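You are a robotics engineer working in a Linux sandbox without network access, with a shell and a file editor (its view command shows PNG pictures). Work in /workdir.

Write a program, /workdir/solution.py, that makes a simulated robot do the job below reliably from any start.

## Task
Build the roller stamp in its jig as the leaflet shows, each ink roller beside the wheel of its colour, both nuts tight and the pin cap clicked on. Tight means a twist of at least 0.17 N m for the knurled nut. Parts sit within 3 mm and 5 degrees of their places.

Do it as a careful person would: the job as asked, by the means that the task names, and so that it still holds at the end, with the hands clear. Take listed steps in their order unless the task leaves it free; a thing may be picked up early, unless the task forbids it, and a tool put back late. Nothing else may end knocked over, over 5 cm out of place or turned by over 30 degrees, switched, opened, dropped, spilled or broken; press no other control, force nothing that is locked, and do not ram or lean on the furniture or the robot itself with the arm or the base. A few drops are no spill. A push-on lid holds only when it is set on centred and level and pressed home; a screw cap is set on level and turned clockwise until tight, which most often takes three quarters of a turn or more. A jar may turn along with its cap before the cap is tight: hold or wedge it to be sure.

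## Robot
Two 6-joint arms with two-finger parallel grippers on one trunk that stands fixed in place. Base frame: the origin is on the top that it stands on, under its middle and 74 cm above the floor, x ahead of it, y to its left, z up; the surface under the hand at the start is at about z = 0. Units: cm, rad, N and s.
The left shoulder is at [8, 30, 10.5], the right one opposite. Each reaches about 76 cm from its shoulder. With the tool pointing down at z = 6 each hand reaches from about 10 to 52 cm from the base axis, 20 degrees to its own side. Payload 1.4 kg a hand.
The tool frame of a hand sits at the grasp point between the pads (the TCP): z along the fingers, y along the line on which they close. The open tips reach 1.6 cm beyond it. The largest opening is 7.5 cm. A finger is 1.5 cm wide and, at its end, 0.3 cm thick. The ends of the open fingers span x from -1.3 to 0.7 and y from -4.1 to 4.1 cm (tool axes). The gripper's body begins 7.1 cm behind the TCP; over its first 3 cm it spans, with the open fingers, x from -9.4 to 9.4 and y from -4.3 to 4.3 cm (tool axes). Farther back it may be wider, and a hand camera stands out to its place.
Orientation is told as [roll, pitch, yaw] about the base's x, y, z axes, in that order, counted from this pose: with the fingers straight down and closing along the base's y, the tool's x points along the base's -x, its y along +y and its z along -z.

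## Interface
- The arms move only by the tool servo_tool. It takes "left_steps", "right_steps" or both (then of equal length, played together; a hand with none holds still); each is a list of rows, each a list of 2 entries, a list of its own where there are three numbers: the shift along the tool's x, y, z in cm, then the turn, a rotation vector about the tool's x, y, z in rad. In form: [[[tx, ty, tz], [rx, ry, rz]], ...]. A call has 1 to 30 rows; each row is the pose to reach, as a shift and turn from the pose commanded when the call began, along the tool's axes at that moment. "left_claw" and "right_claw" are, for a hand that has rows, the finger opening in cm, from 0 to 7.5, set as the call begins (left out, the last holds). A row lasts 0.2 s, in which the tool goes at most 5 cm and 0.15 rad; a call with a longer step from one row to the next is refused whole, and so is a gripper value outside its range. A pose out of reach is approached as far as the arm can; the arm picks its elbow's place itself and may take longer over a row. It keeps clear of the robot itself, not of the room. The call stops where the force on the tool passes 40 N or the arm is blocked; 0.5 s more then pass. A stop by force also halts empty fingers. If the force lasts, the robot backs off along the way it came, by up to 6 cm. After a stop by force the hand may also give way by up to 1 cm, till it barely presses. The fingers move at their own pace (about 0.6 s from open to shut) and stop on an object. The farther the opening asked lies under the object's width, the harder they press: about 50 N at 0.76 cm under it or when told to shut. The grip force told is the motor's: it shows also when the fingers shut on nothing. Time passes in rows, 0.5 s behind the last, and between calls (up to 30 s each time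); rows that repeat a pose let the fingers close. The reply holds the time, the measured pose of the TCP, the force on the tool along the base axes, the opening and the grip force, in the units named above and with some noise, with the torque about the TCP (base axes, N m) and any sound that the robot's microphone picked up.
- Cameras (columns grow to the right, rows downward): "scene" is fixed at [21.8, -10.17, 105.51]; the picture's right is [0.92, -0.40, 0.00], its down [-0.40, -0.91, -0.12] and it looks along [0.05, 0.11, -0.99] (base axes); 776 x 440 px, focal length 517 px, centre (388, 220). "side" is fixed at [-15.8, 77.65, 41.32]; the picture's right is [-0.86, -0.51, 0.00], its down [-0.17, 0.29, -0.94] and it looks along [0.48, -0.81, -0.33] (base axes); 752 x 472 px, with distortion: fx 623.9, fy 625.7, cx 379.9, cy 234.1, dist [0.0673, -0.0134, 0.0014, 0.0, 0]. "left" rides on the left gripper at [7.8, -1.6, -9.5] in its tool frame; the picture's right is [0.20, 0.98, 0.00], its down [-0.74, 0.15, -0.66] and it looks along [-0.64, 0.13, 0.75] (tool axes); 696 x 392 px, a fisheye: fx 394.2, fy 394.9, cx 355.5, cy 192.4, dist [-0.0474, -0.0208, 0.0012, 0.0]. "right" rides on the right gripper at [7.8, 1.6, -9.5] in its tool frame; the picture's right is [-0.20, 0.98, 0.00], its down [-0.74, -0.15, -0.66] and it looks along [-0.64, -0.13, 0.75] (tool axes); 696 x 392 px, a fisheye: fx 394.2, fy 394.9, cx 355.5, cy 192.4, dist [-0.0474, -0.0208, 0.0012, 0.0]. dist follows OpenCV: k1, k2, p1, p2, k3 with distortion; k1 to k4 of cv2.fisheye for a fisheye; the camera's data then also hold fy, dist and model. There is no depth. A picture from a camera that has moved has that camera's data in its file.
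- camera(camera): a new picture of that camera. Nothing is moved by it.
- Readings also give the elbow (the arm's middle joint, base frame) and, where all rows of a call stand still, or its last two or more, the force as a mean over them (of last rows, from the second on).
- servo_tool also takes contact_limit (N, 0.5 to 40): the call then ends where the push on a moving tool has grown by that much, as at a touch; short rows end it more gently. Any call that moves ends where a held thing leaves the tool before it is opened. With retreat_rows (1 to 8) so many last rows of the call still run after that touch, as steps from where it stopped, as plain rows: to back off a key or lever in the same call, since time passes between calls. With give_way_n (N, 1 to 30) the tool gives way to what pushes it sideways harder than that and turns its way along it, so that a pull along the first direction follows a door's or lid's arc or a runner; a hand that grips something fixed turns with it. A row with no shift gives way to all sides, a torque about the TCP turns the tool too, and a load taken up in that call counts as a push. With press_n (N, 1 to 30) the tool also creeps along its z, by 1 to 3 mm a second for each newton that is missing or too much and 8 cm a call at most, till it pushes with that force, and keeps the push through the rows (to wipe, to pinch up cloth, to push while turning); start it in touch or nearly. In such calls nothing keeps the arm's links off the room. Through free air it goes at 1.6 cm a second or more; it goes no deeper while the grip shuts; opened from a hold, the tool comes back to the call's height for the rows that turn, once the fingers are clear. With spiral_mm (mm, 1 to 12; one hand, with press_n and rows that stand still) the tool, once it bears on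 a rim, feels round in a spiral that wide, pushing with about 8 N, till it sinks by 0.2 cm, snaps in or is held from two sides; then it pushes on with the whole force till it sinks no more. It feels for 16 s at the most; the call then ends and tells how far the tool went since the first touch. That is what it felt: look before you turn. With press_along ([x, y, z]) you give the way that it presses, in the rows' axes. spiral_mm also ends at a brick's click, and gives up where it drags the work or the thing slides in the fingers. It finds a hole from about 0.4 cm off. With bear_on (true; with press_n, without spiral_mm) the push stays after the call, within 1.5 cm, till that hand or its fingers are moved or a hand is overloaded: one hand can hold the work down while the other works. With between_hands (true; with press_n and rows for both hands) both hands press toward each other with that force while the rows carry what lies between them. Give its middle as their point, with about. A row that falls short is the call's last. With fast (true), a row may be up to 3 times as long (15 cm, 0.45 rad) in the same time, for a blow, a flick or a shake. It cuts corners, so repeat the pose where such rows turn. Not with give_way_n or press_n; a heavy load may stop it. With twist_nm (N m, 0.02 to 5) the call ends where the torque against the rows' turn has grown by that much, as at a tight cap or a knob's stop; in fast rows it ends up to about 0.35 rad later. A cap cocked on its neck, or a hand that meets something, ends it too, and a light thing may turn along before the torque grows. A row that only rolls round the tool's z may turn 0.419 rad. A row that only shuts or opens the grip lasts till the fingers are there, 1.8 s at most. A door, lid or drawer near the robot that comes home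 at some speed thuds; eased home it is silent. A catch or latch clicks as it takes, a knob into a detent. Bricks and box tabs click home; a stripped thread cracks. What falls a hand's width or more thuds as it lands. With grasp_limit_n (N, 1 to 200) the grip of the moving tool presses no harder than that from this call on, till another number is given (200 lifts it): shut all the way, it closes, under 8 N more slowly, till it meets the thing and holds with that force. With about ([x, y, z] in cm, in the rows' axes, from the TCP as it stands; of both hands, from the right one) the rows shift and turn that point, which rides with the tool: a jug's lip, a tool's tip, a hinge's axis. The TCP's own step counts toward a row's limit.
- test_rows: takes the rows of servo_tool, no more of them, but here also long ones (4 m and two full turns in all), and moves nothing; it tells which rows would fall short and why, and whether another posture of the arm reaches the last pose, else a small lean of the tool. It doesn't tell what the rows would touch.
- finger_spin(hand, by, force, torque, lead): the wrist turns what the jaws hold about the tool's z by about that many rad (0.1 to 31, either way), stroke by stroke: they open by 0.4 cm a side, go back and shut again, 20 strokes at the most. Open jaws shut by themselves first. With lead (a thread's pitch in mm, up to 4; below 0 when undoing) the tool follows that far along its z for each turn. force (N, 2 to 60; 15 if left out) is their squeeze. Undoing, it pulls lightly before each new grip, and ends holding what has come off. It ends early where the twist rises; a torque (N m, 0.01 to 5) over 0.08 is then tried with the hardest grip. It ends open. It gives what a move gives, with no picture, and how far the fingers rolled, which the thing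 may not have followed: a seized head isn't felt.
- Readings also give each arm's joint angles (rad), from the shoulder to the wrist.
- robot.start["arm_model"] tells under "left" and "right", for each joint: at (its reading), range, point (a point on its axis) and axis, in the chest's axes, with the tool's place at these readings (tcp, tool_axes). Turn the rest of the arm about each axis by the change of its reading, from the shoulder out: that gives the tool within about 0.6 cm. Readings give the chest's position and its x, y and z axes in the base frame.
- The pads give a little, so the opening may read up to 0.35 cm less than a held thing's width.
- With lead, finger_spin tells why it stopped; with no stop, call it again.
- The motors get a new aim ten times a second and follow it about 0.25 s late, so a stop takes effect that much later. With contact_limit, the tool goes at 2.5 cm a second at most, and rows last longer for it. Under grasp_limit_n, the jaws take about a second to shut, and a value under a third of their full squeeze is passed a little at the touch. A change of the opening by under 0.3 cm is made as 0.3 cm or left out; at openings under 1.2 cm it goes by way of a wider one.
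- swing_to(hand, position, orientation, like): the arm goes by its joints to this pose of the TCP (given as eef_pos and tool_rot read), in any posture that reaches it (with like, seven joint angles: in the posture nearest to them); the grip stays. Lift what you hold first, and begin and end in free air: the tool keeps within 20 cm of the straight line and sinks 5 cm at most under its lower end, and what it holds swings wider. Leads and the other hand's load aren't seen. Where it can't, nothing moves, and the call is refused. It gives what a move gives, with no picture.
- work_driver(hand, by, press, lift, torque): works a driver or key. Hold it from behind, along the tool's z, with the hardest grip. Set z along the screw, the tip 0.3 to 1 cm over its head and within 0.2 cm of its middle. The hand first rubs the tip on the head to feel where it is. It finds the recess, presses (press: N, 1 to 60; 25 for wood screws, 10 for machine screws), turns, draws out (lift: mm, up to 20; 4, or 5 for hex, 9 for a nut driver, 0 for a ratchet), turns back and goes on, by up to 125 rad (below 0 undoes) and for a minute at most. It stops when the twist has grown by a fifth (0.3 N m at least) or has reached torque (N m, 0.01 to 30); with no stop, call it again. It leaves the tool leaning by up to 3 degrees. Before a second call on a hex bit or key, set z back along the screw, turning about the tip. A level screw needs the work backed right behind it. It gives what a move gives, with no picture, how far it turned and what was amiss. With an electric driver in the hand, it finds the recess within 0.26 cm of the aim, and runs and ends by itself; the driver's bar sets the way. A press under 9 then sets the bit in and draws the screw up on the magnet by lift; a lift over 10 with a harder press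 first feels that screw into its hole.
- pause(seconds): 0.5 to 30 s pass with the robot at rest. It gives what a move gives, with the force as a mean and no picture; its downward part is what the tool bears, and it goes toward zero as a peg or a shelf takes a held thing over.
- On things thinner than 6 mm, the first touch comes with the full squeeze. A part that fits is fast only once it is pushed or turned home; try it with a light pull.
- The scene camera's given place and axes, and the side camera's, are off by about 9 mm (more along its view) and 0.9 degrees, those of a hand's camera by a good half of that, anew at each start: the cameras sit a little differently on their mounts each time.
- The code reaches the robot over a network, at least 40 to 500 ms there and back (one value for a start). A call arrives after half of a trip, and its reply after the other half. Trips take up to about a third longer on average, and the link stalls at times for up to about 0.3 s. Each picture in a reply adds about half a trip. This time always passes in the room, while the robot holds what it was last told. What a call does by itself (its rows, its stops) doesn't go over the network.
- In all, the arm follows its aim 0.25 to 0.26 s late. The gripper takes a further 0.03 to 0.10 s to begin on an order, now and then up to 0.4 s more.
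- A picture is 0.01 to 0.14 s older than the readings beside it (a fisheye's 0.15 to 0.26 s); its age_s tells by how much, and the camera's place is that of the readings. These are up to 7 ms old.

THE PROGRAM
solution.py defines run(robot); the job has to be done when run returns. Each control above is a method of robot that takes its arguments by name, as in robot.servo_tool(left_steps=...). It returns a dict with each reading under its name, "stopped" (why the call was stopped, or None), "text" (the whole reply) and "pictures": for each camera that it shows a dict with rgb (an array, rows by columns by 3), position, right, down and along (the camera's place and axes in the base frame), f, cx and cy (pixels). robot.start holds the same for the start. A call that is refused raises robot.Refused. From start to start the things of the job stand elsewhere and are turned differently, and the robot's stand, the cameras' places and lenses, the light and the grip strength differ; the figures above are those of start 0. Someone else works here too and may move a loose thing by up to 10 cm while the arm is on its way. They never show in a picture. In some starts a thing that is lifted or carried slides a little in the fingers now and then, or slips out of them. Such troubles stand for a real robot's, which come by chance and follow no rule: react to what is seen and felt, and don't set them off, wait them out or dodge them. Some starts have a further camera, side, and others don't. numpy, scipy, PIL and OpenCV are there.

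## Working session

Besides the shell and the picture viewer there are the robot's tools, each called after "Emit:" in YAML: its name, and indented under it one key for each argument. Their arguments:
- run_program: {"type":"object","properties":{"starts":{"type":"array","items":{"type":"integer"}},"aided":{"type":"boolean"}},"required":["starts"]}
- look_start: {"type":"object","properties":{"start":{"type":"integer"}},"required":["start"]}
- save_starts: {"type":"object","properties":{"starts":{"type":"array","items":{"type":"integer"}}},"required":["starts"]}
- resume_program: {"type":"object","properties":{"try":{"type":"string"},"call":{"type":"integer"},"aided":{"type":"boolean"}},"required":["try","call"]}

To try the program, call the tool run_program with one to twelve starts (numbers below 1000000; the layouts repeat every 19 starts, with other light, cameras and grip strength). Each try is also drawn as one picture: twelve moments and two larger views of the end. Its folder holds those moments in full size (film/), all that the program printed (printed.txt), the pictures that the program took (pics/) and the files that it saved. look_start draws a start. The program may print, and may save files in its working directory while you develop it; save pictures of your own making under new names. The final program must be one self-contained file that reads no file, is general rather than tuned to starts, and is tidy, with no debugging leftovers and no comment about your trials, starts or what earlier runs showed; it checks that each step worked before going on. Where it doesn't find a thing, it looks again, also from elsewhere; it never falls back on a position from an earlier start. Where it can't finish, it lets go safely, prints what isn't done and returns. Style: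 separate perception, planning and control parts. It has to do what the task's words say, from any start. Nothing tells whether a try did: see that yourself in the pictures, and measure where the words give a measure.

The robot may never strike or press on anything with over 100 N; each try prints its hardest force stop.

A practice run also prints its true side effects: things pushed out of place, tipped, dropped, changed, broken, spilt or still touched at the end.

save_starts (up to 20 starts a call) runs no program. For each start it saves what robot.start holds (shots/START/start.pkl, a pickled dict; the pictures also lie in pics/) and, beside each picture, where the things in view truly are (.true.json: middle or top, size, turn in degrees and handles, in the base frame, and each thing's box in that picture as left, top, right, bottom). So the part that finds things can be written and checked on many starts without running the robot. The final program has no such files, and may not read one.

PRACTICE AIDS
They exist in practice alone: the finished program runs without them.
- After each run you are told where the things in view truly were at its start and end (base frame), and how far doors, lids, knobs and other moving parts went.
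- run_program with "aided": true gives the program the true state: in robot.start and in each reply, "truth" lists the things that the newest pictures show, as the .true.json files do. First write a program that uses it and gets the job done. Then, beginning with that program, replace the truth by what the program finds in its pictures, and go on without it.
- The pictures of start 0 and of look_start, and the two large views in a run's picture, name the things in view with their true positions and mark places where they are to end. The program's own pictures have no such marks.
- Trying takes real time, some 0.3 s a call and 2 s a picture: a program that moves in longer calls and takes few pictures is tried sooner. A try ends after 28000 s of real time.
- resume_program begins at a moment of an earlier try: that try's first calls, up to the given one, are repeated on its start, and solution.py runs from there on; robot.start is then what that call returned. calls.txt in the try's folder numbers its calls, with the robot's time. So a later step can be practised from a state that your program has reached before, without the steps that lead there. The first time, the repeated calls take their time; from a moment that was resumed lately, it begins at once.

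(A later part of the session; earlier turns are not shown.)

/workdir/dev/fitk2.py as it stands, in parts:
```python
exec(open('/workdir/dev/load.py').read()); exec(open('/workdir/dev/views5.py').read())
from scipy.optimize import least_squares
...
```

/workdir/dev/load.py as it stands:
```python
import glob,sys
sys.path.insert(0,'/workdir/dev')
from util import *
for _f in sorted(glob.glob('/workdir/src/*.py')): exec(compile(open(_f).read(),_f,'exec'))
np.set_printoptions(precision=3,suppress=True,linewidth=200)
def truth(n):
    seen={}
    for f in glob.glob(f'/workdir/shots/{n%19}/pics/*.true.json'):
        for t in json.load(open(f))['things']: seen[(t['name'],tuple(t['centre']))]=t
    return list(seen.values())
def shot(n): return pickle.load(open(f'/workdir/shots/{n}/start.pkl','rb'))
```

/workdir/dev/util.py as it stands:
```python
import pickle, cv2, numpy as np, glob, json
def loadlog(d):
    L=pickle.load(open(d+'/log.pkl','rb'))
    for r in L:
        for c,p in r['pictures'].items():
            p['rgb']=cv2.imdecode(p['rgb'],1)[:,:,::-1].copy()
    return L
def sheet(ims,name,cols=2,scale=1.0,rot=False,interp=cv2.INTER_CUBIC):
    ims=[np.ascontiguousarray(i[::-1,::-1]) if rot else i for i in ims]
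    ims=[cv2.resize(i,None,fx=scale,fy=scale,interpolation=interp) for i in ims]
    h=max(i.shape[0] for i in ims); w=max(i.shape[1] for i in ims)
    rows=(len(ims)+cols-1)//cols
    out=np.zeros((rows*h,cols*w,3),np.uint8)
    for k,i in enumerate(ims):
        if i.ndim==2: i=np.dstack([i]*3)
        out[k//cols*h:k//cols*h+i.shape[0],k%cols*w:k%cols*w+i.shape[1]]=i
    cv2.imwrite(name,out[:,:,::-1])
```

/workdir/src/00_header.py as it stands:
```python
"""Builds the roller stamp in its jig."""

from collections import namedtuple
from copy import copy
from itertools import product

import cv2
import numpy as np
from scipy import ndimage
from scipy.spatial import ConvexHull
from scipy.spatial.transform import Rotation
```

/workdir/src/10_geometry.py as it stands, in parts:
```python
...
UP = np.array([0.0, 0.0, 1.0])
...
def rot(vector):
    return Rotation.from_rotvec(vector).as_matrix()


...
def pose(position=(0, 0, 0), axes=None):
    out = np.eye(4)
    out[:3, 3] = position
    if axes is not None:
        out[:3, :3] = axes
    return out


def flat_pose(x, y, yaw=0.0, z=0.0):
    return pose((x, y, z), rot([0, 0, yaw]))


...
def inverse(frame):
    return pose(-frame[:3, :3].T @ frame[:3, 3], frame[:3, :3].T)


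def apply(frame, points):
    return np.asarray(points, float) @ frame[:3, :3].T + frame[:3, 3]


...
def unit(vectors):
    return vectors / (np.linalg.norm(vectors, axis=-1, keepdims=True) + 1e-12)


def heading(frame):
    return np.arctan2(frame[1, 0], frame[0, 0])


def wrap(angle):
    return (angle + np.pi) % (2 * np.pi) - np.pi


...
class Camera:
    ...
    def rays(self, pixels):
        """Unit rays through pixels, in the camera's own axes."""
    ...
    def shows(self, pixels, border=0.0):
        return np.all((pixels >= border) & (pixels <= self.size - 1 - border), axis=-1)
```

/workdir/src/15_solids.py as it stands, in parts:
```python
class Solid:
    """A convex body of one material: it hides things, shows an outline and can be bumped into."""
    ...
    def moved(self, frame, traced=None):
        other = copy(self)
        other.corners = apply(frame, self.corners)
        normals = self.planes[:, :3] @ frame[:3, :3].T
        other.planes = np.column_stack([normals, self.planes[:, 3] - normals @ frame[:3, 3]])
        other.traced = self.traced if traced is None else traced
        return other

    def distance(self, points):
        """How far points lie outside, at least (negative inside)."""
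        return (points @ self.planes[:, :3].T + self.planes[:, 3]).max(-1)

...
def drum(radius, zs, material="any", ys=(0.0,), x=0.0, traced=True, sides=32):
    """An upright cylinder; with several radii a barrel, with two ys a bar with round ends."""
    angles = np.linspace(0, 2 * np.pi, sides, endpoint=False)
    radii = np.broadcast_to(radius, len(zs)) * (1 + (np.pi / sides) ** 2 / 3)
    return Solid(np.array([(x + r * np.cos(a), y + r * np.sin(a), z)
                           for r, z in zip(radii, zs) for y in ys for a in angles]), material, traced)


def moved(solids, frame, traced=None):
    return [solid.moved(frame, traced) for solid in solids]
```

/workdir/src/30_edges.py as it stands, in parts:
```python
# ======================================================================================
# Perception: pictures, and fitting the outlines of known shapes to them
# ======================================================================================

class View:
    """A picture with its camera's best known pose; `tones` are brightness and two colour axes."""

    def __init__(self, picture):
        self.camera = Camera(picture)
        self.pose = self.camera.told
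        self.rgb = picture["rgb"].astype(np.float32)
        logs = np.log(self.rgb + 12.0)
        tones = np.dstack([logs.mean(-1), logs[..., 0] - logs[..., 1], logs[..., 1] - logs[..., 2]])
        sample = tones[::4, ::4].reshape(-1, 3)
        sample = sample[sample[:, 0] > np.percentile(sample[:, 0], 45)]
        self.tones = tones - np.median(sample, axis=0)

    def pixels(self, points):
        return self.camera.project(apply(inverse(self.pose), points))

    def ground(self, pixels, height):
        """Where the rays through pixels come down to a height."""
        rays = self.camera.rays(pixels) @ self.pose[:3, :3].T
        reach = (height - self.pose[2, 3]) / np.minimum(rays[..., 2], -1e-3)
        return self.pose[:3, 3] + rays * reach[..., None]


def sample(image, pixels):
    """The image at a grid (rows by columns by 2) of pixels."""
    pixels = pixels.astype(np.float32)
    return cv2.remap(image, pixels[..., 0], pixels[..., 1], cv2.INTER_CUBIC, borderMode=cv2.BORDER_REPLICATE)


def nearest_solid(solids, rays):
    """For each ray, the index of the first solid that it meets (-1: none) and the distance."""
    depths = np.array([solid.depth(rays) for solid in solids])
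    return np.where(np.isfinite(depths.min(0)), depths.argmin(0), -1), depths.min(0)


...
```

View /tmp/a.png

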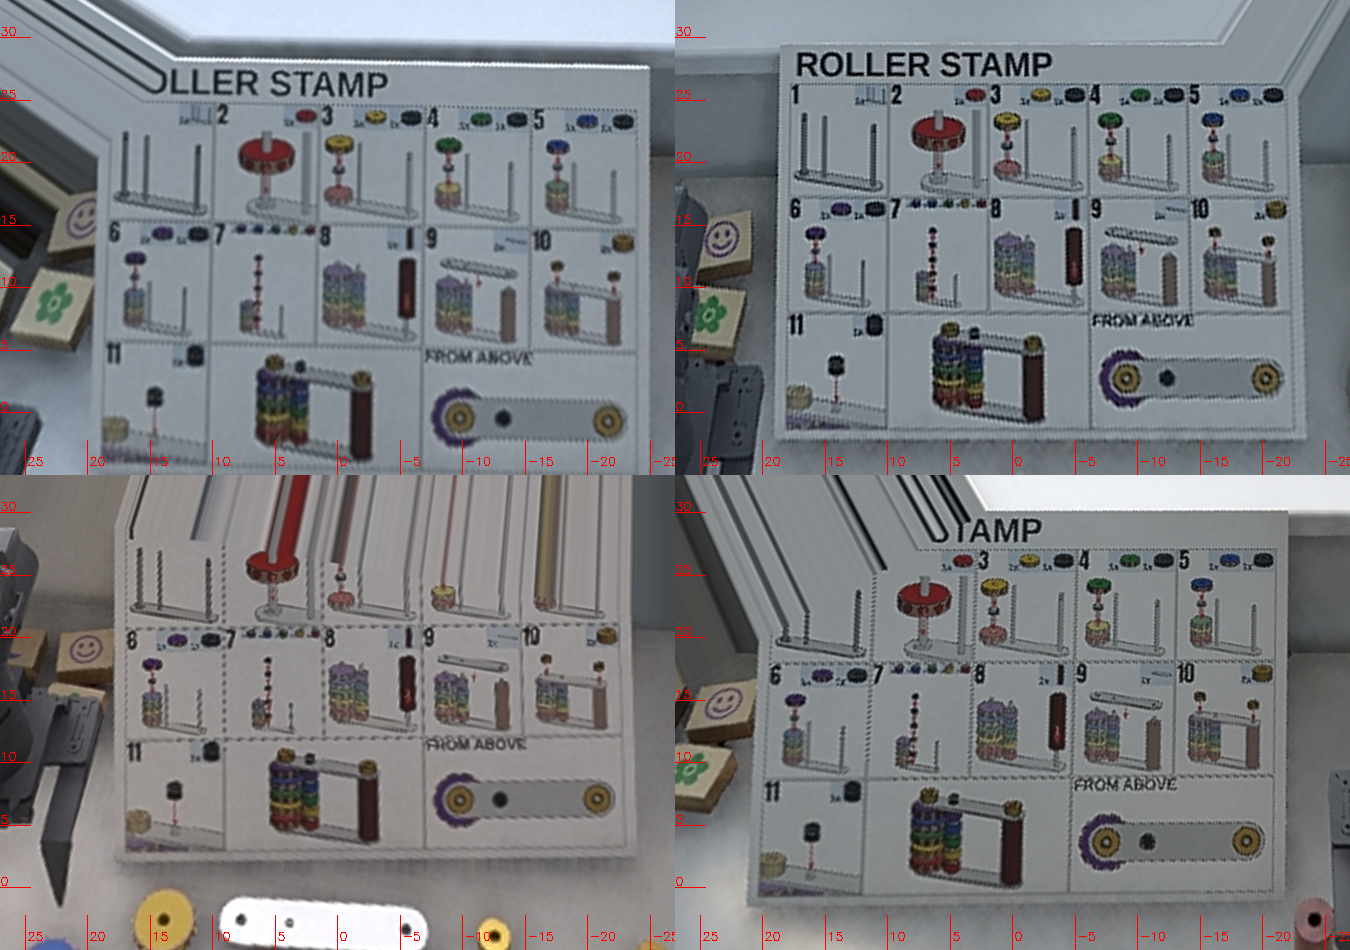

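```bash
cd /workdir && cat > src/20_things.py <<'E'
# ======================================================================================
# The things of the job: their looks, their sizes and the leaflet's order
# ======================================================================================

# Brightness, red over green and green over blue (logarithms, against the table top), and how
# much the brightness varies.
MATERIALS = {
    "table": ((0.0, 0.0, 0.0), 0.2),
    "wood": ((-0.3, 0.25, 0.32), 0.15),
    "stop": ((-0.75, 0.3, 0.17), 0.15),
    "steel": ((0.0, -0.03, -0.06), 0.6),
    "rod": ((-0.35, 0.0, 0.0), 0.6),
    "finger": ((-1.1, 0.0, 0.0), 0.25),
    "black": ((-1.1, -0.03, -0.06), 0.25),
    "bore": ((-1.5, 0.0, 0.0), 0.3),
    "hub": ((0.15, 0.0, 0.0), 0.2),
    "tread": ((-0.4, 0.15, 0.15), 0.25),
    "brass": ((-0.5, 0.18, 0.75), 0.5),
    "brown": ((-0.8, 0.45, 0.08), 0.25),
    "red": ((-0.6, 0.95, 0.0), 0.25),
    "yellow": ((-0.25, 0.14, 0.85), 0.25),
    "green": ((-0.55, -0.63, 0.46), 0.25),
    "blue": ((-0.5, -0.37, -0.55), 0.25),
    "purple": ((-0.45, 0.35, -0.68), 0.25),
}
COLOURS = ("red", "yellow", "green", "blue", "purple")

# The jig's frame has its origin on the table under the stamp, and y along the stamp.
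Rod = namedtuple("Rod", "y radius top")
AXLE, PIN, POST = Rod(6.2, 0.39, 12.15), Rod(2.6, 0.29, 12.25), Rod(-6.2, 0.39, 12.15)
RODS = (AXLE, PIN, POST)
FLOOR, PITCH, DECK = 1.6, 1.9, 11.55
LEAFLET_LEAN = rot([0, 0.45, 0])


def jig_solids():
    solids = [box((-3.93, 3.93), (-10.38, 10.38), (0, 1.17), "wood"),
              drum(1.57, (1.17, 1.62), "steel", (AXLE.y, POST.y)),
              drum(0.8, (FLOOR, 1.95), ys=(AXLE.y,), traced=False, sides=12)]
    for rod in RODS:
        solids.append(drum(rod.radius - np.array([0, 0, 0.08]), (FLOOR, rod.top - 0.08, rod.top), "rod", (rod.y,), sides=16))
    for end in (-1, 1):
        solids.append(box((-1.17, 1.17), (7.77 * end, 9.02 * end), (1.17, 1.54), "stop"))
        for side in (-1, 1):
            solids.append(box((1.61 * side, 2.77 * side), (3.79 * end, 6.14 * end), (1.17, 1.54), "stop"))
            solids.append(drum(0.32, (1.17, 1.27), "steel", (9.53 * end,), 2.99 * side, sides=12))
    return solids


def leaflet_solid():
    """The leaflet with the room under it; its origin is the middle of its lower edge."""
    sheet = np.array(list(product([0.0], (-21.2, 21.2), (0.0, 31.7)))) @ LEAFLET_LEAN.T
    return Solid(np.vstack([sheet, sheet * [1, 1, 0] + [0.5, 0, 0]]), traced=False)


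def leaflet_lines():
    """Points on the lines between the leaflet's steps."""
    rows = product(np.arange(-20, 20.1, 2.0), (0.8, 10.0, 19.2, 28.4))
    columns = product((-20.3, -4.05, 12.2, 20.3), np.arange(2, 28, 2.5))
    return np.array([(0.0, y, z) for y, z in [*rows, *columns]]) @ LEAFLET_LEAN.T


def bore(radius, height, y=0.0):
    return drum(radius, (height, height + 0.01), "bore", (y,), sides=20)


class Shape:
    """A kind of part, with its origin under its middle; the fingertips go `pinch` above that."""

    def __init__(self, name, material, radius, height, pinch, solids, ys=(0.0,)):
        self.name, self.material, self.solids = name, material, solids
        self.radius, self.height, self.pinch = radius, height, pinch
        self.hull = drum(radius, (0, height), ys=ys, sides=12, traced=False)


WHEELS = [Shape(f"{colour} wheel", colour, 2.4, 1.2, 0.15, [
    drum(2.32, (0, 1.19), "tread", traced=False), drum(2.16, (1.19, 1.2), colour), bore(0.45, 1.2)])
    for colour in COLOURS]
ROLLERS = [Shape(f"{colour} roller", colour, 1.2, 1.9, 0.4, [
    drum((1.05, 1.2, 1.2, 1.05), (0.3, 0.45, 1.45, 1.6), colour), drum(0.8, (0, 1.9), "hub"), bore(0.35, 1.9)])
    for colour in COLOURS]
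SPACER = Shape("spacer", "black", 1.0, 0.7, 0.0, [drum(1.0, (0, 0.7), "black"), drum(0.45, (0.7, 0.71), traced=False)])
GRIP = Shape("grip", "brown", 1.5, 9.6, 7.0, [drum(1.5, (0, 9.6), "brown"), bore(0.45, 9.6)])
PLATE = Shape("side plate", "steel", 1.6, 0.4, -0.4, [drum(1.6, (0, 0.4), "steel", (AXLE.y, POST.y))]
              + [bore(rod.radius + 0.06, 0.4, rod.y) for rod in RODS], ys=(AXLE.y, POST.y))
NUT = Shape("nut", "brass", 1.1, 1.1, 0.25, [drum(1.1, (0, 1.1), "brass"), bore(0.42, 1.1)])
CAP = Shape("pin cap", "black", 0.65, 1.4, 0.35, [drum((0.65, 0.65, 0.5, 0.25), (0, 1.1, 1.3, 1.4), "black")])
ROUND_SHAPES = [*WHEELS, *ROLLERS, SPACER, GRIP, NUT, CAP]
PLATE_REST = 1.2

Step = namedtuple("Step", "shape y seat top")


def leaflet_steps():
    """Each part with the place of its origin in the jig, and the height at which it meets its rod."""
    steps = []
    for level, wheel in enumerate(WHEELS):
        seat = FLOOR + 0.35 + level * PITCH
        if level:
            steps.append(Step(SPACER, AXLE.y, seat - SPACER.height, AXLE.top))
        steps.append(Step(wheel, AXLE.y, seat, AXLE.top))
    steps += [Step(roller, PIN.y, FLOOR + level * PITCH, PIN.top) for level, roller in enumerate(ROLLERS)]
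    return steps + [Step(GRIP, POST.y, FLOOR, POST.top), Step(PLATE, 0.0, DECK - PLATE.height, AXLE.top + 0.3),
                    Step(NUT, AXLE.y, DECK, AXLE.top), Step(NUT, POST.y, DECK, POST.top), Step(CAP, PIN.y, DECK, PIN.top)]


# Sections through a finger, from its tip: z, front x, back x, inner y and outer y.
FINGER = ((1.58, 0.71, -0.48, 0.0, 0.28), (-1.08, 0.71, -2.86, 0.083, 0.754),
          (-4.78, 0.69, -6.14, 0.327, 2.311), (-6.3, 0.75, -9.4, 0.35, 2.5))


@lru_cache(maxsize=None)
def finger_slabs(side):
    return [Solid(np.array([(x, side * y, z) for z, front, back, inner, outer in FINGER[k:k + 2]
                            for x, y in ((front, inner), (front, outer), (back, inner), (back, outer - 0.1))]),
                  *(("finger", True) if k < 2 else ("any", False))) for k in range(3)]


def finger_solids(width, traced=False):
    """What a hand's camera sees of its own gripper, in the tool's axes."""
    slabs = [slab.moved(pose((0, side * width / 2, 0)), traced and slab.traced)
             for side in (-1, 1) for slab in finger_slabs(side)]
    return slabs + [box((-9.4, 0.9), (-4.5, 4.5), (-9, -5.7), traced=False)]


def camera_mount(side):
    """The pose in which a hand's camera is meant to sit on the tool: it looks at the TCP."""
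    place = np.array([7.8, -1.6 if side == "left" else 1.6, -9.5])
    along, right = -unit(place), unit(np.cross(UP, place))
    return pose(place, np.column_stack([right, np.cross(along, right), along]))
E
python3 - <<'E'
import re
p='/workdir/src/00_header.py'; s=open(p).read(); s=s.replace("from itertools import product","from functools import lru_cache\nfrom itertools import product"); open(p,'w').write(s)
p='/workdir/src/30_edges.py'; s=open(p).read(); s=s.replace("class View:","EDGE_NOISE = 1.5\n\n\nclass View:"); open(p,'w').write(s)
E
cat > src/35_finding.py <<'E'
# ======================================================================================
# Perception: finding things on the table
# ======================================================================================

Sighting = namedtuple("Sighting", "shape pose score")


def material_mask(view, material):
    """The pixels that may show a material."""
    tones = cv2.GaussianBlur(view.tones, (0, 0), 0.7)
    if material == "black":
        return (view.darkness(31) > 0.42) & (tones[..., 0] < -0.45) & (np.hypot(tones[..., 1], tones[..., 2]) < 0.25)
    hue = unit(np.array(MATERIALS[material][0][1:]))
    along, across = tones[..., 1:] @ hue, tones[..., 1:] @ [-hue[1], hue[0]]
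    return (along > (0.13 if material == "brown" else 0.2)) & (np.abs(across) < 0.04 + 0.22 * along)


def blobs(mask):
    """The convex hulls of the patches in a mask."""
    mask = cv2.morphologyEx(mask.astype(np.uint8), cv2.MORPH_CLOSE, np.ones((3, 3), np.uint8))
    return [cv2.convexHull(contour) for contour in cv2.findContours(mask, cv2.RETR_EXTERNAL, cv2.CHAIN_APPROX_NONE)[0]
            if len(contour) > 5]


def expected_tones(view, solids, pixels):
    """The tones that solids in the base frame would give to pixels, and which solid each shows."""
    hit, _ = nearest_solid(moved(solids, inverse(view.pose)), view.camera.rays(pixels.reshape(-1, 2)))
    tones = [MATERIALS[solid.material][0] if solid.material in MATERIALS else [np.nan] * 3 for solid in solids]
    return np.array(tones + [[0.0] * 3])[hit].reshape(*pixels.shape[:2], 3), hit.reshape(pixels.shape[:2])


def resemblance(view, solids, around=()):
    """How well the picture correlates with these solids on their surroundings (1 at best)."""
    corners = view.pixels(np.vstack([solid.corners for solid in solids]))
    low, high = corners.min(0), corners.max(0)
    margin = 0.2 * (high - low).min() + 1.0
    pixels = np.stack(np.meshgrid(*np.linspace(low - margin, high + margin, 26).T), -1)
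    expected, hit = expected_tones(view, [*solids, *around], pixels)
    known = np.isfinite(expected[..., 0]) & view.camera.shows(pixels)
    blur = 0.8 * 25 / ((high - low).max() + 2 * margin) + 0.3
    expected = ndimage.gaussian_filter(np.nan_to_num(expected, nan=-0.5), (blur, blur, 0))
    if (known & (hit >= 0) & (hit < len(solids))).sum() < 30:
        return 0.0
    a, b = ((tones[known] - tones[known].mean(0)) * [0.7, 1, 1] for tones in (expected, sample(view.tones, pixels)))
    return float(np.sum(a * b) / np.sqrt(np.sum(a * a) * np.sum(b * b) + 1e-9))


def find_round_parts(view, shapes, around=()):
    """Upright round parts that the picture seems to show; `around` are solids known to be there."""
    hulls = {material: blobs(material_mask(view, material)) for material in {shape.material for shape in shapes}}
    sightings = []
    for shape in shapes:
        for hull in hulls[shape.material]:
            moments = cv2.moments(hull)
            middle = np.array([moments["m10"], moments["m01"]]) / (moments["m00"] + 1e-9)
            x, y, _ = view.ground(middle, shape.height / 2 if shape not in WHEELS else shape.height)
            place = flat_pose(x, y)
            outline = cv2.convexHull(view.pixels(apply(place, shape.hull.corners)).astype(np.float32))
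            area = moments["m00"] + cv2.arcLength(hull, True) / 2
            if x > -10 and np.hypot(x, y) < 85 and 0.35 < area / (cv2.contourArea(outline) + 1e-9) < 2.2:
                if all(solid.distance(apply(place, UP * 0.5)) > 0 for solid in around):
                    sightings.append(Sighting(shape, place, resemblance(view, moved(shape.solids, place), around)))
    kept = []
    for new in sorted(sightings, key=lambda sighting: -sighting.score):
        if new.score > 0.5 and all(apart(new.pose, old.pose) > max(new.shape.radius, old.shape.radius) for old in kept):
            kept.append(new)
    return kept


def top_view(view, image, height, step):
    """The image as seen from above on the plane at a height, and the place of each of its pixels."""
    x, y = np.meshgrid(np.arange(0, 70, step), np.arange(-60, 70, step))
    places = np.stack([x, y, np.full_like(x, height)], -1)
    pixels = view.pixels(places)
    return np.where(view.camera.shows(pixels), sample(image.astype(np.float32), pixels), 0), places


def find_jig(view):
    """The pose of the jig's board, but for half a turn; None if it doesn't show."""
    wood, places = top_view(view, material_mask(view, "wood"), 1.0, 0.2)
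    best, found = 0.12, None
    for hull in blobs(wood > 0.5):
        corners = places[hull[:, 0, 1], hull[:, 0, 0], :2].astype(np.float32)
        (x, y), size, angle = cv2.minAreaRect(corners)
        misfit = np.abs(np.subtract(sorted(size), (8.1, 20.9))).sum() / 29
        if misfit < best:
            yaw = np.radians(angle + (90 if size[0] > size[1] else 0))
            best, found = misfit, flat_pose(x, y, wrap(2 * yaw) / 2)
    return found


def find_leaflet(view, jig):
    """The pose of the leaflet, from the printed lines that lean somewhere beyond the jig."""
    lines = cv2.GaussianBlur(np.minimum(view.darkness(5), 0.15), (0, 0), 1.2)
    lines -= cv2.GaussianBlur(lines, (0, 0), 6)
    shifts = np.array(list(product(np.arange(8, 32, 0.4), np.arange(-14, 14, 0.8), [0.0]))) + jig[:3, 3]
    best = []
    for yaw in np.arange(-0.25, 0.26, 0.02):
        pixels = view.pixels(shifts[:, None] + leaflet_lines() @ rot(UP * yaw).T)
        scores = np.where(view.camera.shows(pixels), sample(lines, pixels), 0).sum(1)
        best.append((scores.max(), *shifts[scores.argmax(), :2], yaw))
    return flat_pose(*max(best)[1:])


def find_plate(view, around):
    """The side plate, from the row of its three holes; None if it doesn't show."""
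    height = PLATE_REST + PLATE.height
    light, places = top_view(view, view.tones[..., 0], height, 0.1)
    colour, _ = top_view(view, np.hypot(view.tones[..., 1], view.tones[..., 2]), height, 0.1)
    ring = cv2.circle(np.zeros((21, 21), np.uint8), (10, 10), 9, 1, 1)
    light = cv2.GaussianBlur(light, (0, 0), 1.5)
    dots = np.where(cv2.dilate(colour, ring) < 0.3, cv2.erode(light, ring) - light, 0)
    peaks = (dots > 0.06) & (dots >= cv2.dilate(dots, np.ones((9, 9), np.uint8)))
    holes, strength = places[peaks], dots[peaks]
    clear = np.all([solid.distance(holes) > 0 for solid in around], axis=0)
    holes, strength = holes[clear], strength[clear]
    gaps = np.linalg.norm(holes[:, None] - holes, axis=2)
    rows = []
    for a, b in np.argwhere(np.abs(gaps - (AXLE.y - POST.y)) < 0.45):
        misses = np.linalg.norm(holes - holes[a] - (holes[b] - holes[a]) * (AXLE.y - PIN.y) / (AXLE.y - POST.y), axis=1)
        if misses.min() < 0.3:
            (x, y, _), (dx, dy, _) = (holes[a] + holes[b]) / 2, holes[a] - holes[b]
            rows.append((strength[[a, b, misses.argmin()]].min(), x, y, np.arctan2(-dx, dy)))
    return Sighting(PLATE, flat_pose(*max(rows)[1:], PLATE_REST), 1.0) if rows else None
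E
python3 - <<'E'
p='/workdir/src/30_edges.py'; s=open(p).read()
s=s.replace('''    def pixels(self, points):''','''    def darkness(self, size):
        """How much darker each pixel is than its surroundings, for marks under `size` pixels wide."""
        light = cv2.GaussianBlur(self.tones[..., 0], (0, 0), 0.6)
        return cv2.morphologyEx(light, cv2.MORPH_BLACKHAT, np.ones((size, size), np.uint8))

    def pixels(self, points):''')
open(p,'w').write(s)
p='/workdir/src/10_geometry.py'; s=open(p).read()
s=s.replace('''def heading(frame):''','''def apart(frame, other):
    """The level distance between two poses."""
    return np.linalg.norm(frame[:2, 3] - other[:2, 3])


def heading(frame):''')
open(p,'w').write(s)
E
cat > dev/test_find.py <<'E'
exec(open('/workdir/dev/load.py').read()); import time
def name(t): return t['name'].replace(' picture','').replace(' ink','').replace(' ring','').replace('wooden ','')
ims=[]
for n in map(int,sys.argv[1:]):
    t0=time.time(); v=View(shot(n)['pictures']['scene']); tr=truth(n); pl=np.array([t['centre'] for t in tr if t['name']=='side plate'][0])
    jig=find_jig(v)
    if jig is None: print(n,'no jig'); continue
    sh=np.r_[pl[:2]-[10,4]-jig[:2,3],0]; lf=find_leaflet(v,jig); t1=time.time()
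    around=moved(jig_solids(),jig)+[leaflet_solid().moved(lf)]
    p=find_plate(v,around); t2=time.time()
    if p: around+=moved(PLATE.solids,p.pose)
    S=find_round_parts(v,ROUND_SHAPES,around)
    out=[];good=[]
    for s in S:
        d=[np.linalg.norm(s.pose[:2,3]+sh[:2]-t['centre'][:2]) for t in tr if name(t)==s.shape.name]
        if d and min(d)<1.5: good.append((s.shape.name,round(s.score,2),round(min(d),1)))
        else: out.append('%s(%.0f,%.0f) %.2f'%(s.shape.name,*s.pose[:2,3],s.score))
    miss=[name(t) for t in tr if 'plate' not in t['name'] and not any(s.shape.name==name(t) and np.linalg.norm(s.pose[:2,3]+sh[:2]-t['centre'][:2])<1.5 for s in S)]
    print(n,'jig',sh[:2].round(1),round(heading(jig),3),'leaf',(lf[:2,3]-jig[:2,3]).round(1),round(heading(lf),2),'plate',p and (p.pose[:2,3]+sh[:2]-pl[:2]).round(1),p and round(heading(p.pose),2),'worst',min(good,key=lambda g:g[1]),max(g[2] for g in good),'MISS',miss,'\n    ',out,'%.1f %.1f %.1f'%(t1-t0,t2-t1,time.time()-t2))
    im=v.rgb.astype(np.uint8)
    for u in v.pixels(apply(lf,leaflet_lines())): cv2.circle(im,tuple(int(a) for a in u),1,(255,0,0),-1)
    ims.append(im)
sheet(ims,'/tmp/a.png',4,0.6)
E
python3 dev/test_find.py $(seq 0 18)
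```

```text
0 jig [-1.8 -0.1] 0.0 leaf [30.8 -4.4] 0.01 plate [0.2 0.1] 0.0 worst ('grip', 0.6, np.float64(1.1)) 1.1 MISS ['green roller', 'purple roller'] 
     ['pin cap(20,-27) 0.96', 'pin cap(60,19) 0.90', 'pin cap(58,21) 0.87', 'nut(44,-5) 0.81', 'pin cap(57,-7) 0.79', 'nut(57,-15) 0.77', 'pin cap(69,21) 0.77', 'pin cap(69,-48) 0.76', 'pin cap(60,25) 0.75', 'pin cap(69,29) 0.75', 'nut(48,-9) 0.73', 'pin cap(60,-26) 0.66', 'pin cap(69,24) 0.64', 'spacer(64,25) 0.62', 'pin cap(63,-16) 0.57', 'pin cap(14,53) 0.57', 'green roller(63,32) 0.57', 'spacer(64,15) 0.56', 'pin cap(67,26) 0.55', 'pin cap(63,-7) 0.51'] 0.9 0.4 0.4
1 no jig
2 jig [-0.5  0.3] 0.0 leaf [ 8.  -9.2] -0.01 plate [ 10.3 -45.5] 1.93 worst ('purple wheel', 0.6, np.float64(0.7)) 0.7 MISS ['spacer', 'grip'] 
     ['pin cap(17,-23) 0.93', 'pin cap(57,20) 0.90', 'pin cap(72,26) 0.74', 'pin cap(72,19) 0.74', 'pin cap(61,17) 0.73', 'pin cap(61,24) 0.72', 'spacer(56,-56) 0.65', 'pin cap(26,48) 0.58', 'spacer(48,-30) 0.53', 'spacer(27,-49) 0.53'] 0.8 0.3 0.4
3 jig [-0.9  1.1] 0.011 leaf [16.4  0.4] 0.05 plate [0.4 0.1] 0.0 worst ('purple roller', 0.73, np.float64(0.1)) 0.7 MISS ['blue roller'] 
     ['pin cap(36,-31) 0.94', 'nut(45,-19) 0.80', 'pin cap(64,-34) 0.78', 'pin cap(7,-38) 0.65', 'pin cap(-0,41) 0.65', 'nut(46,-7) 0.61', 'spacer(63,-43) 0.56', 'pin cap(28,46) 0.52'] 0.9 0.3 0.4
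4 jig [2.2 0.3] 0.011 leaf [16.   6.8] 0.01 plate [26.7  8.8] -0.14 worst ('grip', 0.72, np.float64(1.1)) 1.1 MISS [] 
     ['nut(39,-9) 0.89', 'nut(43,-15) 0.87', 'pin cap(10,-16) 0.84', 'nut(53,-15) 0.68', 'spacer(0,41) 0.56', 'spacer(45,-30) 0.56', 'red roller(28,-38) 0.52', 'pin cap(61,-17) 0.50'] 0.9 0.3 0.3
5 jig [-1.1  0.4] 0.012 leaf [25.2  2. ] 0.03 plate [0.  0.1] 0.02 worst ('blue roller', 0.74, np.float64(0.4)) 0.5 MISS ['blue wheel', 'spacer', 'grip'] 
     ['pin cap(14,-25) 0.88', 'pin cap(56,20) 0.85', 'pin cap(56,-7) 0.76', 'nut(57,-15) 0.75', 'pin cap(59,18) 0.68', 'nut(44,-18) 0.67', 'spacer(82,-19) 0.62', 'pin cap(59,24) 0.62', 'spacer(23,-47) 0.56', 'yellow roller(45,-5) 0.54', 'grip(53,4) 0.54', 'nut(70,-18) 0.51'] 0.6 0.2 0.4
6 jig [0.5 1.4] 0.034 leaf [26.4  3.6] 0.01 plate [-0.3  0.1] 0.02 worst ('grip', 0.62, np.float64(1.3)) 1.3 MISS [] 
     ['pin cap(28,-23) 0.91', 'pin cap(56,20) 0.85', 'pin cap(55,-7) 0.81', 'nut(55,-15) 0.76', 'pin cap(59,19) 0.73', 'pin cap(70,-47) 0.71', 'nut(39,-6) 0.66', 'pin cap(59,25) 0.62', 'pin cap(60,-44) 0.58', 'nut(70,-16) 0.53', 'spacer(22,-41) 0.53', 'yellow roller(47,-9) 0.51', 'blue wheel(36,-57) 0.51'] 0.9 0.2 0.5
7 jig [-0.3 -0.4] 0.0 leaf [28.  -0.4] 0.03 plate [0.  0.1] 0.01 worst ('blue roller', 0.62, np.float64(0.3)) 0.5 MISS [] 
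     ['pin cap(12,-14) 0.95', 'pin cap(58,19) 0.90', 'pin cap(61,17) 0.86', 'nut(58,-17) 0.81', 'pin cap(57,-9) 0.81', 'nut(49,-12) 0.80', 'nut(45,-4) 0.78', 'pin cap(61,23) 0.73', 'pin cap(61,-30) 0.69', 'red roller(21,-3) 0.59', 'nut(74,-19) 0.55', 'nut(57,-5) 0.53', 'pin cap(4,-1) 0.53', 'pin cap(56,-28) 0.52', 'spacer(49,-27) 0.51'] 0.8 0.4 0.4
8 jig [ 0.3 -0.2] 0.0 leaf [26.   0.4] -0.07 plate [0.1 0.1] 0.0 worst ('purple roller', 0.54, np.float64(0.4)) 0.4 MISS ['green roller', 'blue roller', 'grip'] 
     ['pin cap(3,-11) 0.96', 'nut(41,-16) 0.94', 'nut(39,-10) 0.93', 'pin cap(52,15) 0.90', 'pin cap(55,12) 0.90', 'nut(49,-21) 0.79', 'pin cap(49,-13) 0.78', 'pin cap(55,19) 0.75', 'spacer(73,-27) 0.75', 'pin cap(63,-54) 0.62', 'pin cap(24,54) 0.57', 'green roller(56,26) 0.57', 'pin cap(62,-25) 0.56', 'spacer(45,-28) 0.53', 'spacer(43,57) 0.50'] 0.8 0.4 0.4
9 jig [ 1.3 -1.7] 0.0 leaf [25.2  1.2] 0.01 plate [-0.2 -0.1] 0.0 worst ('green roller', 0.58, np.float64(0.6)) 0.6 MISS [] 
     ['pin cap(26,-24) 0.94', 'pin cap(57,19) 0.88', 'pin cap(54,22) 0.88', 'nut(44,-14) 0.81', 'spacer(79,-17) 0.79', 'nut(54,-13) 0.78', 'pin cap(54,-5) 0.78', 'nut(42,-3) 0.77', 'pin cap(57,26) 0.72', 'spacer(67,-16) 0.62', 'spacer(17,-44) 0.59', 'spacer(18,52) 0.56', 'pin cap(55,-28) 0.55', 'pin cap(35,-64) 0.52'] 0.8 0.4 0.5
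10 jig [-0.6 -0.4] 0.014 leaf [24.4  2. ] 0.01 plate [-0.1  0. ] 0.0 worst ('yellow wheel', 0.63, np.float64(0.9)) 0.9 MISS ['spacer', 'blue wheel'] 
     ['nut(43,1) 0.89', 'pin cap(27,-23) 0.84', 'nut(47,-4) 0.84', 'pin cap(56,26) 0.80', 'pin cap(55,-2) 0.76', 'pin cap(58,24) 0.74', 'nut(55,-10) 0.72', 'pin cap(67,-52) 0.57', 'pin cap(58,30) 0.56', 'nut(67,-12) 0.53', 'pin cap(43,8) 0.53', 'red roller(30,-33) 0.53'] 0.9 0.3 0.4
11 jig [ 1.5 -0.4] 0.0 leaf [26.4 -2. ] -0.01 plate [-0.   0.1] 0.01 worst ('blue roller', 0.58, np.float64(0.4)) 0.8 MISS ['yellow wheel', 'spacer', 'green roller', 'purple roller'] 
     ['pin cap(23,-16) 0.92', 'nut(46,6) 0.92', 'nut(46,0) 0.91', 'pin cap(58,28) 0.83', 'pin cap(54,3) 0.80', 'pin cap(68,39) 0.77', 'nut(54,-5) 0.77', 'pin cap(67,-47) 0.73', 'pin cap(59,35) 0.65', 'pin cap(18,53) 0.57', 'pin cap(68,-49) 0.55', 'pin cap(66,37) 0.54', 'pin cap(65,-52) 0.52', 'spacer(17,-41) 0.52'] 0.8 0.3 0.4
12 jig [2.  0.9] -0.012 leaf [26.4  0.4] -0.05 plate [ 0.1 -0.2] -0.01 worst ('purple wheel', 0.58, np.float64(0.9)) 0.9 MISS ['blue wheel'] 
     ['nut(40,-6) 0.85', 'pin cap(55,18) 0.82', 'nut(45,-7) 0.81', 'pin cap(13,-25) 0.81', 'pin cap(54,-9) 0.76', 'nut(53,-17) 0.72', 'pin cap(58,22) 0.63', 'red roller(27,-39) 0.63', 'pin cap(58,16) 0.61', 'spacer(18,-52) 0.58', 'pin cap(80,27) 0.55', 'pin cap(40,2) 0.51', 'nut(66,-22) 0.51'] 0.8 0.3 0.4
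13 no jig
14 jig [ 0.3 -0.7] 0.011 leaf [18.   0.4] -0.01 plate [0.3 0.1] 0.0 worst ('green roller', 0.52, np.float64(0.1)) 0.4 MISS ['blue wheel', 'purple roller'] 
     ['pin cap(20,-16) 0.96', 'nut(42,-21) 0.90', 'nut(49,-1) 0.68', 'pin cap(18,-51) 0.59', 'green roller(61,27) 0.56', 'pin cap(53,-59) 0.54', 'pin cap(24,-73) 0.50'] 0.8 0.3 0.6
15 jig [ 1.4 -2.2] 0.012 leaf [ 8.  -8.4] 0.01 plate [11.2 35.2] 0.53 worst ('green roller', 0.65, np.float64(0.1)) 0.6 MISS ['grip'] 
     ['pin cap(22,-15) 0.94', 'red wheel(77,19) 0.74', 'pin cap(69,31) 0.74', 'spacer(37,-52) 0.72', 'pin cap(69,-43) 0.67', 'spacer(79,-9) 0.66', 'pin cap(58,26) 0.65', 'nut(79,13) 0.62', 'spacer(22,63) 0.61', 'spacer(82,-14) 0.56', 'pin cap(33,-48) 0.56', 'spacer(7,-19) 0.55', 'pin cap(82,-4) 0.55', 'pin cap(59,-40) 0.53'] 0.8 0.3 0.5
16 jig [-1.2 -0.2] 0.0 leaf [ 8.4 -6. ] 0.07 plate [11.4 31.9] 1.24 worst ('grip', 0.65, np.float64(0.5)) 0.5 MISS ['spacer', 'green roller'] 
     ['pin cap(23,-13) 0.94', 'nut(42,-5) 0.83', 'pin cap(70,27) 0.76', 'pin cap(61,24) 0.75', 'spacer(64,24) 0.63', 'green roller(63,31) 0.61', 'spacer(21,-47) 0.59', 'pin cap(61,-36) 0.56', 'pin cap(43,3) 0.55', 'spacer(47,-28) 0.54', 'spacer(68,24) 0.53', 'pin cap(23,47) 0.51'] 0.9 0.3 0.5
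17 jig [ 1.4 -2.2] 0.018 leaf [25.6 -3.6] 0.07 plate [0.1 0.3] 0.02 worst ('blue roller', 0.78, np.float64(0.5)) 0.9 MISS ['grip'] 
     ['nut(39,-20) 0.89', 'nut(39,-9) 0.87', 'pin cap(48,13) 0.84', 'pin cap(14,-12) 0.81', 'pin cap(-0,-8) 0.79', 'pin cap(50,-15) 0.78', 'pin cap(52,10) 0.74', 'spacer(23,7) 0.70', 'nut(50,-23) 0.68', 'pin cap(63,-51) 0.67', 'pin cap(51,17) 0.62', 'green roller(55,29) 0.60', 'pin cap(24,-1) 0.54', 'pin cap(54,-48) 0.54', 'pin cap(36,0) 0.53', 'pin cap(55,35) 0.51', 'grip(47,-4) 0.50', 'nut(64,-27) 0.50'] 0.8 0.2 0.6
18 jig [-2.   1.9] 0.0 leaf [26.8  2. ] -0.01 plate [ 0.5 -0. ] -0.01 worst ('green roller', 0.55, np.float64(0.3)) 0.9 MISS ['yellow roller', 'purple wheel', 'purple roller'] 
     ['pin cap(26,-2) 0.92', 'pin cap(60,49) 0.89', 'pin cap(63,47) 0.86', 'pin cap(58,21) 0.78', 'nut(58,13) 0.78', 'pin cap(71,-16) 0.76', 'pin cap(63,53) 0.67', 'red wheel(45,-57) 0.63', 'pin cap(61,-15) 0.61', 'pin cap(38,68) 0.57', 'nut(32,4) 0.56', 'red roller(31,-10) 0.56', 'pin cap(63,27) 0.56', 'nut(49,3) 0.51', 'pin cap(39,-11) 0.50'] 0.8 0.3 0.4
```

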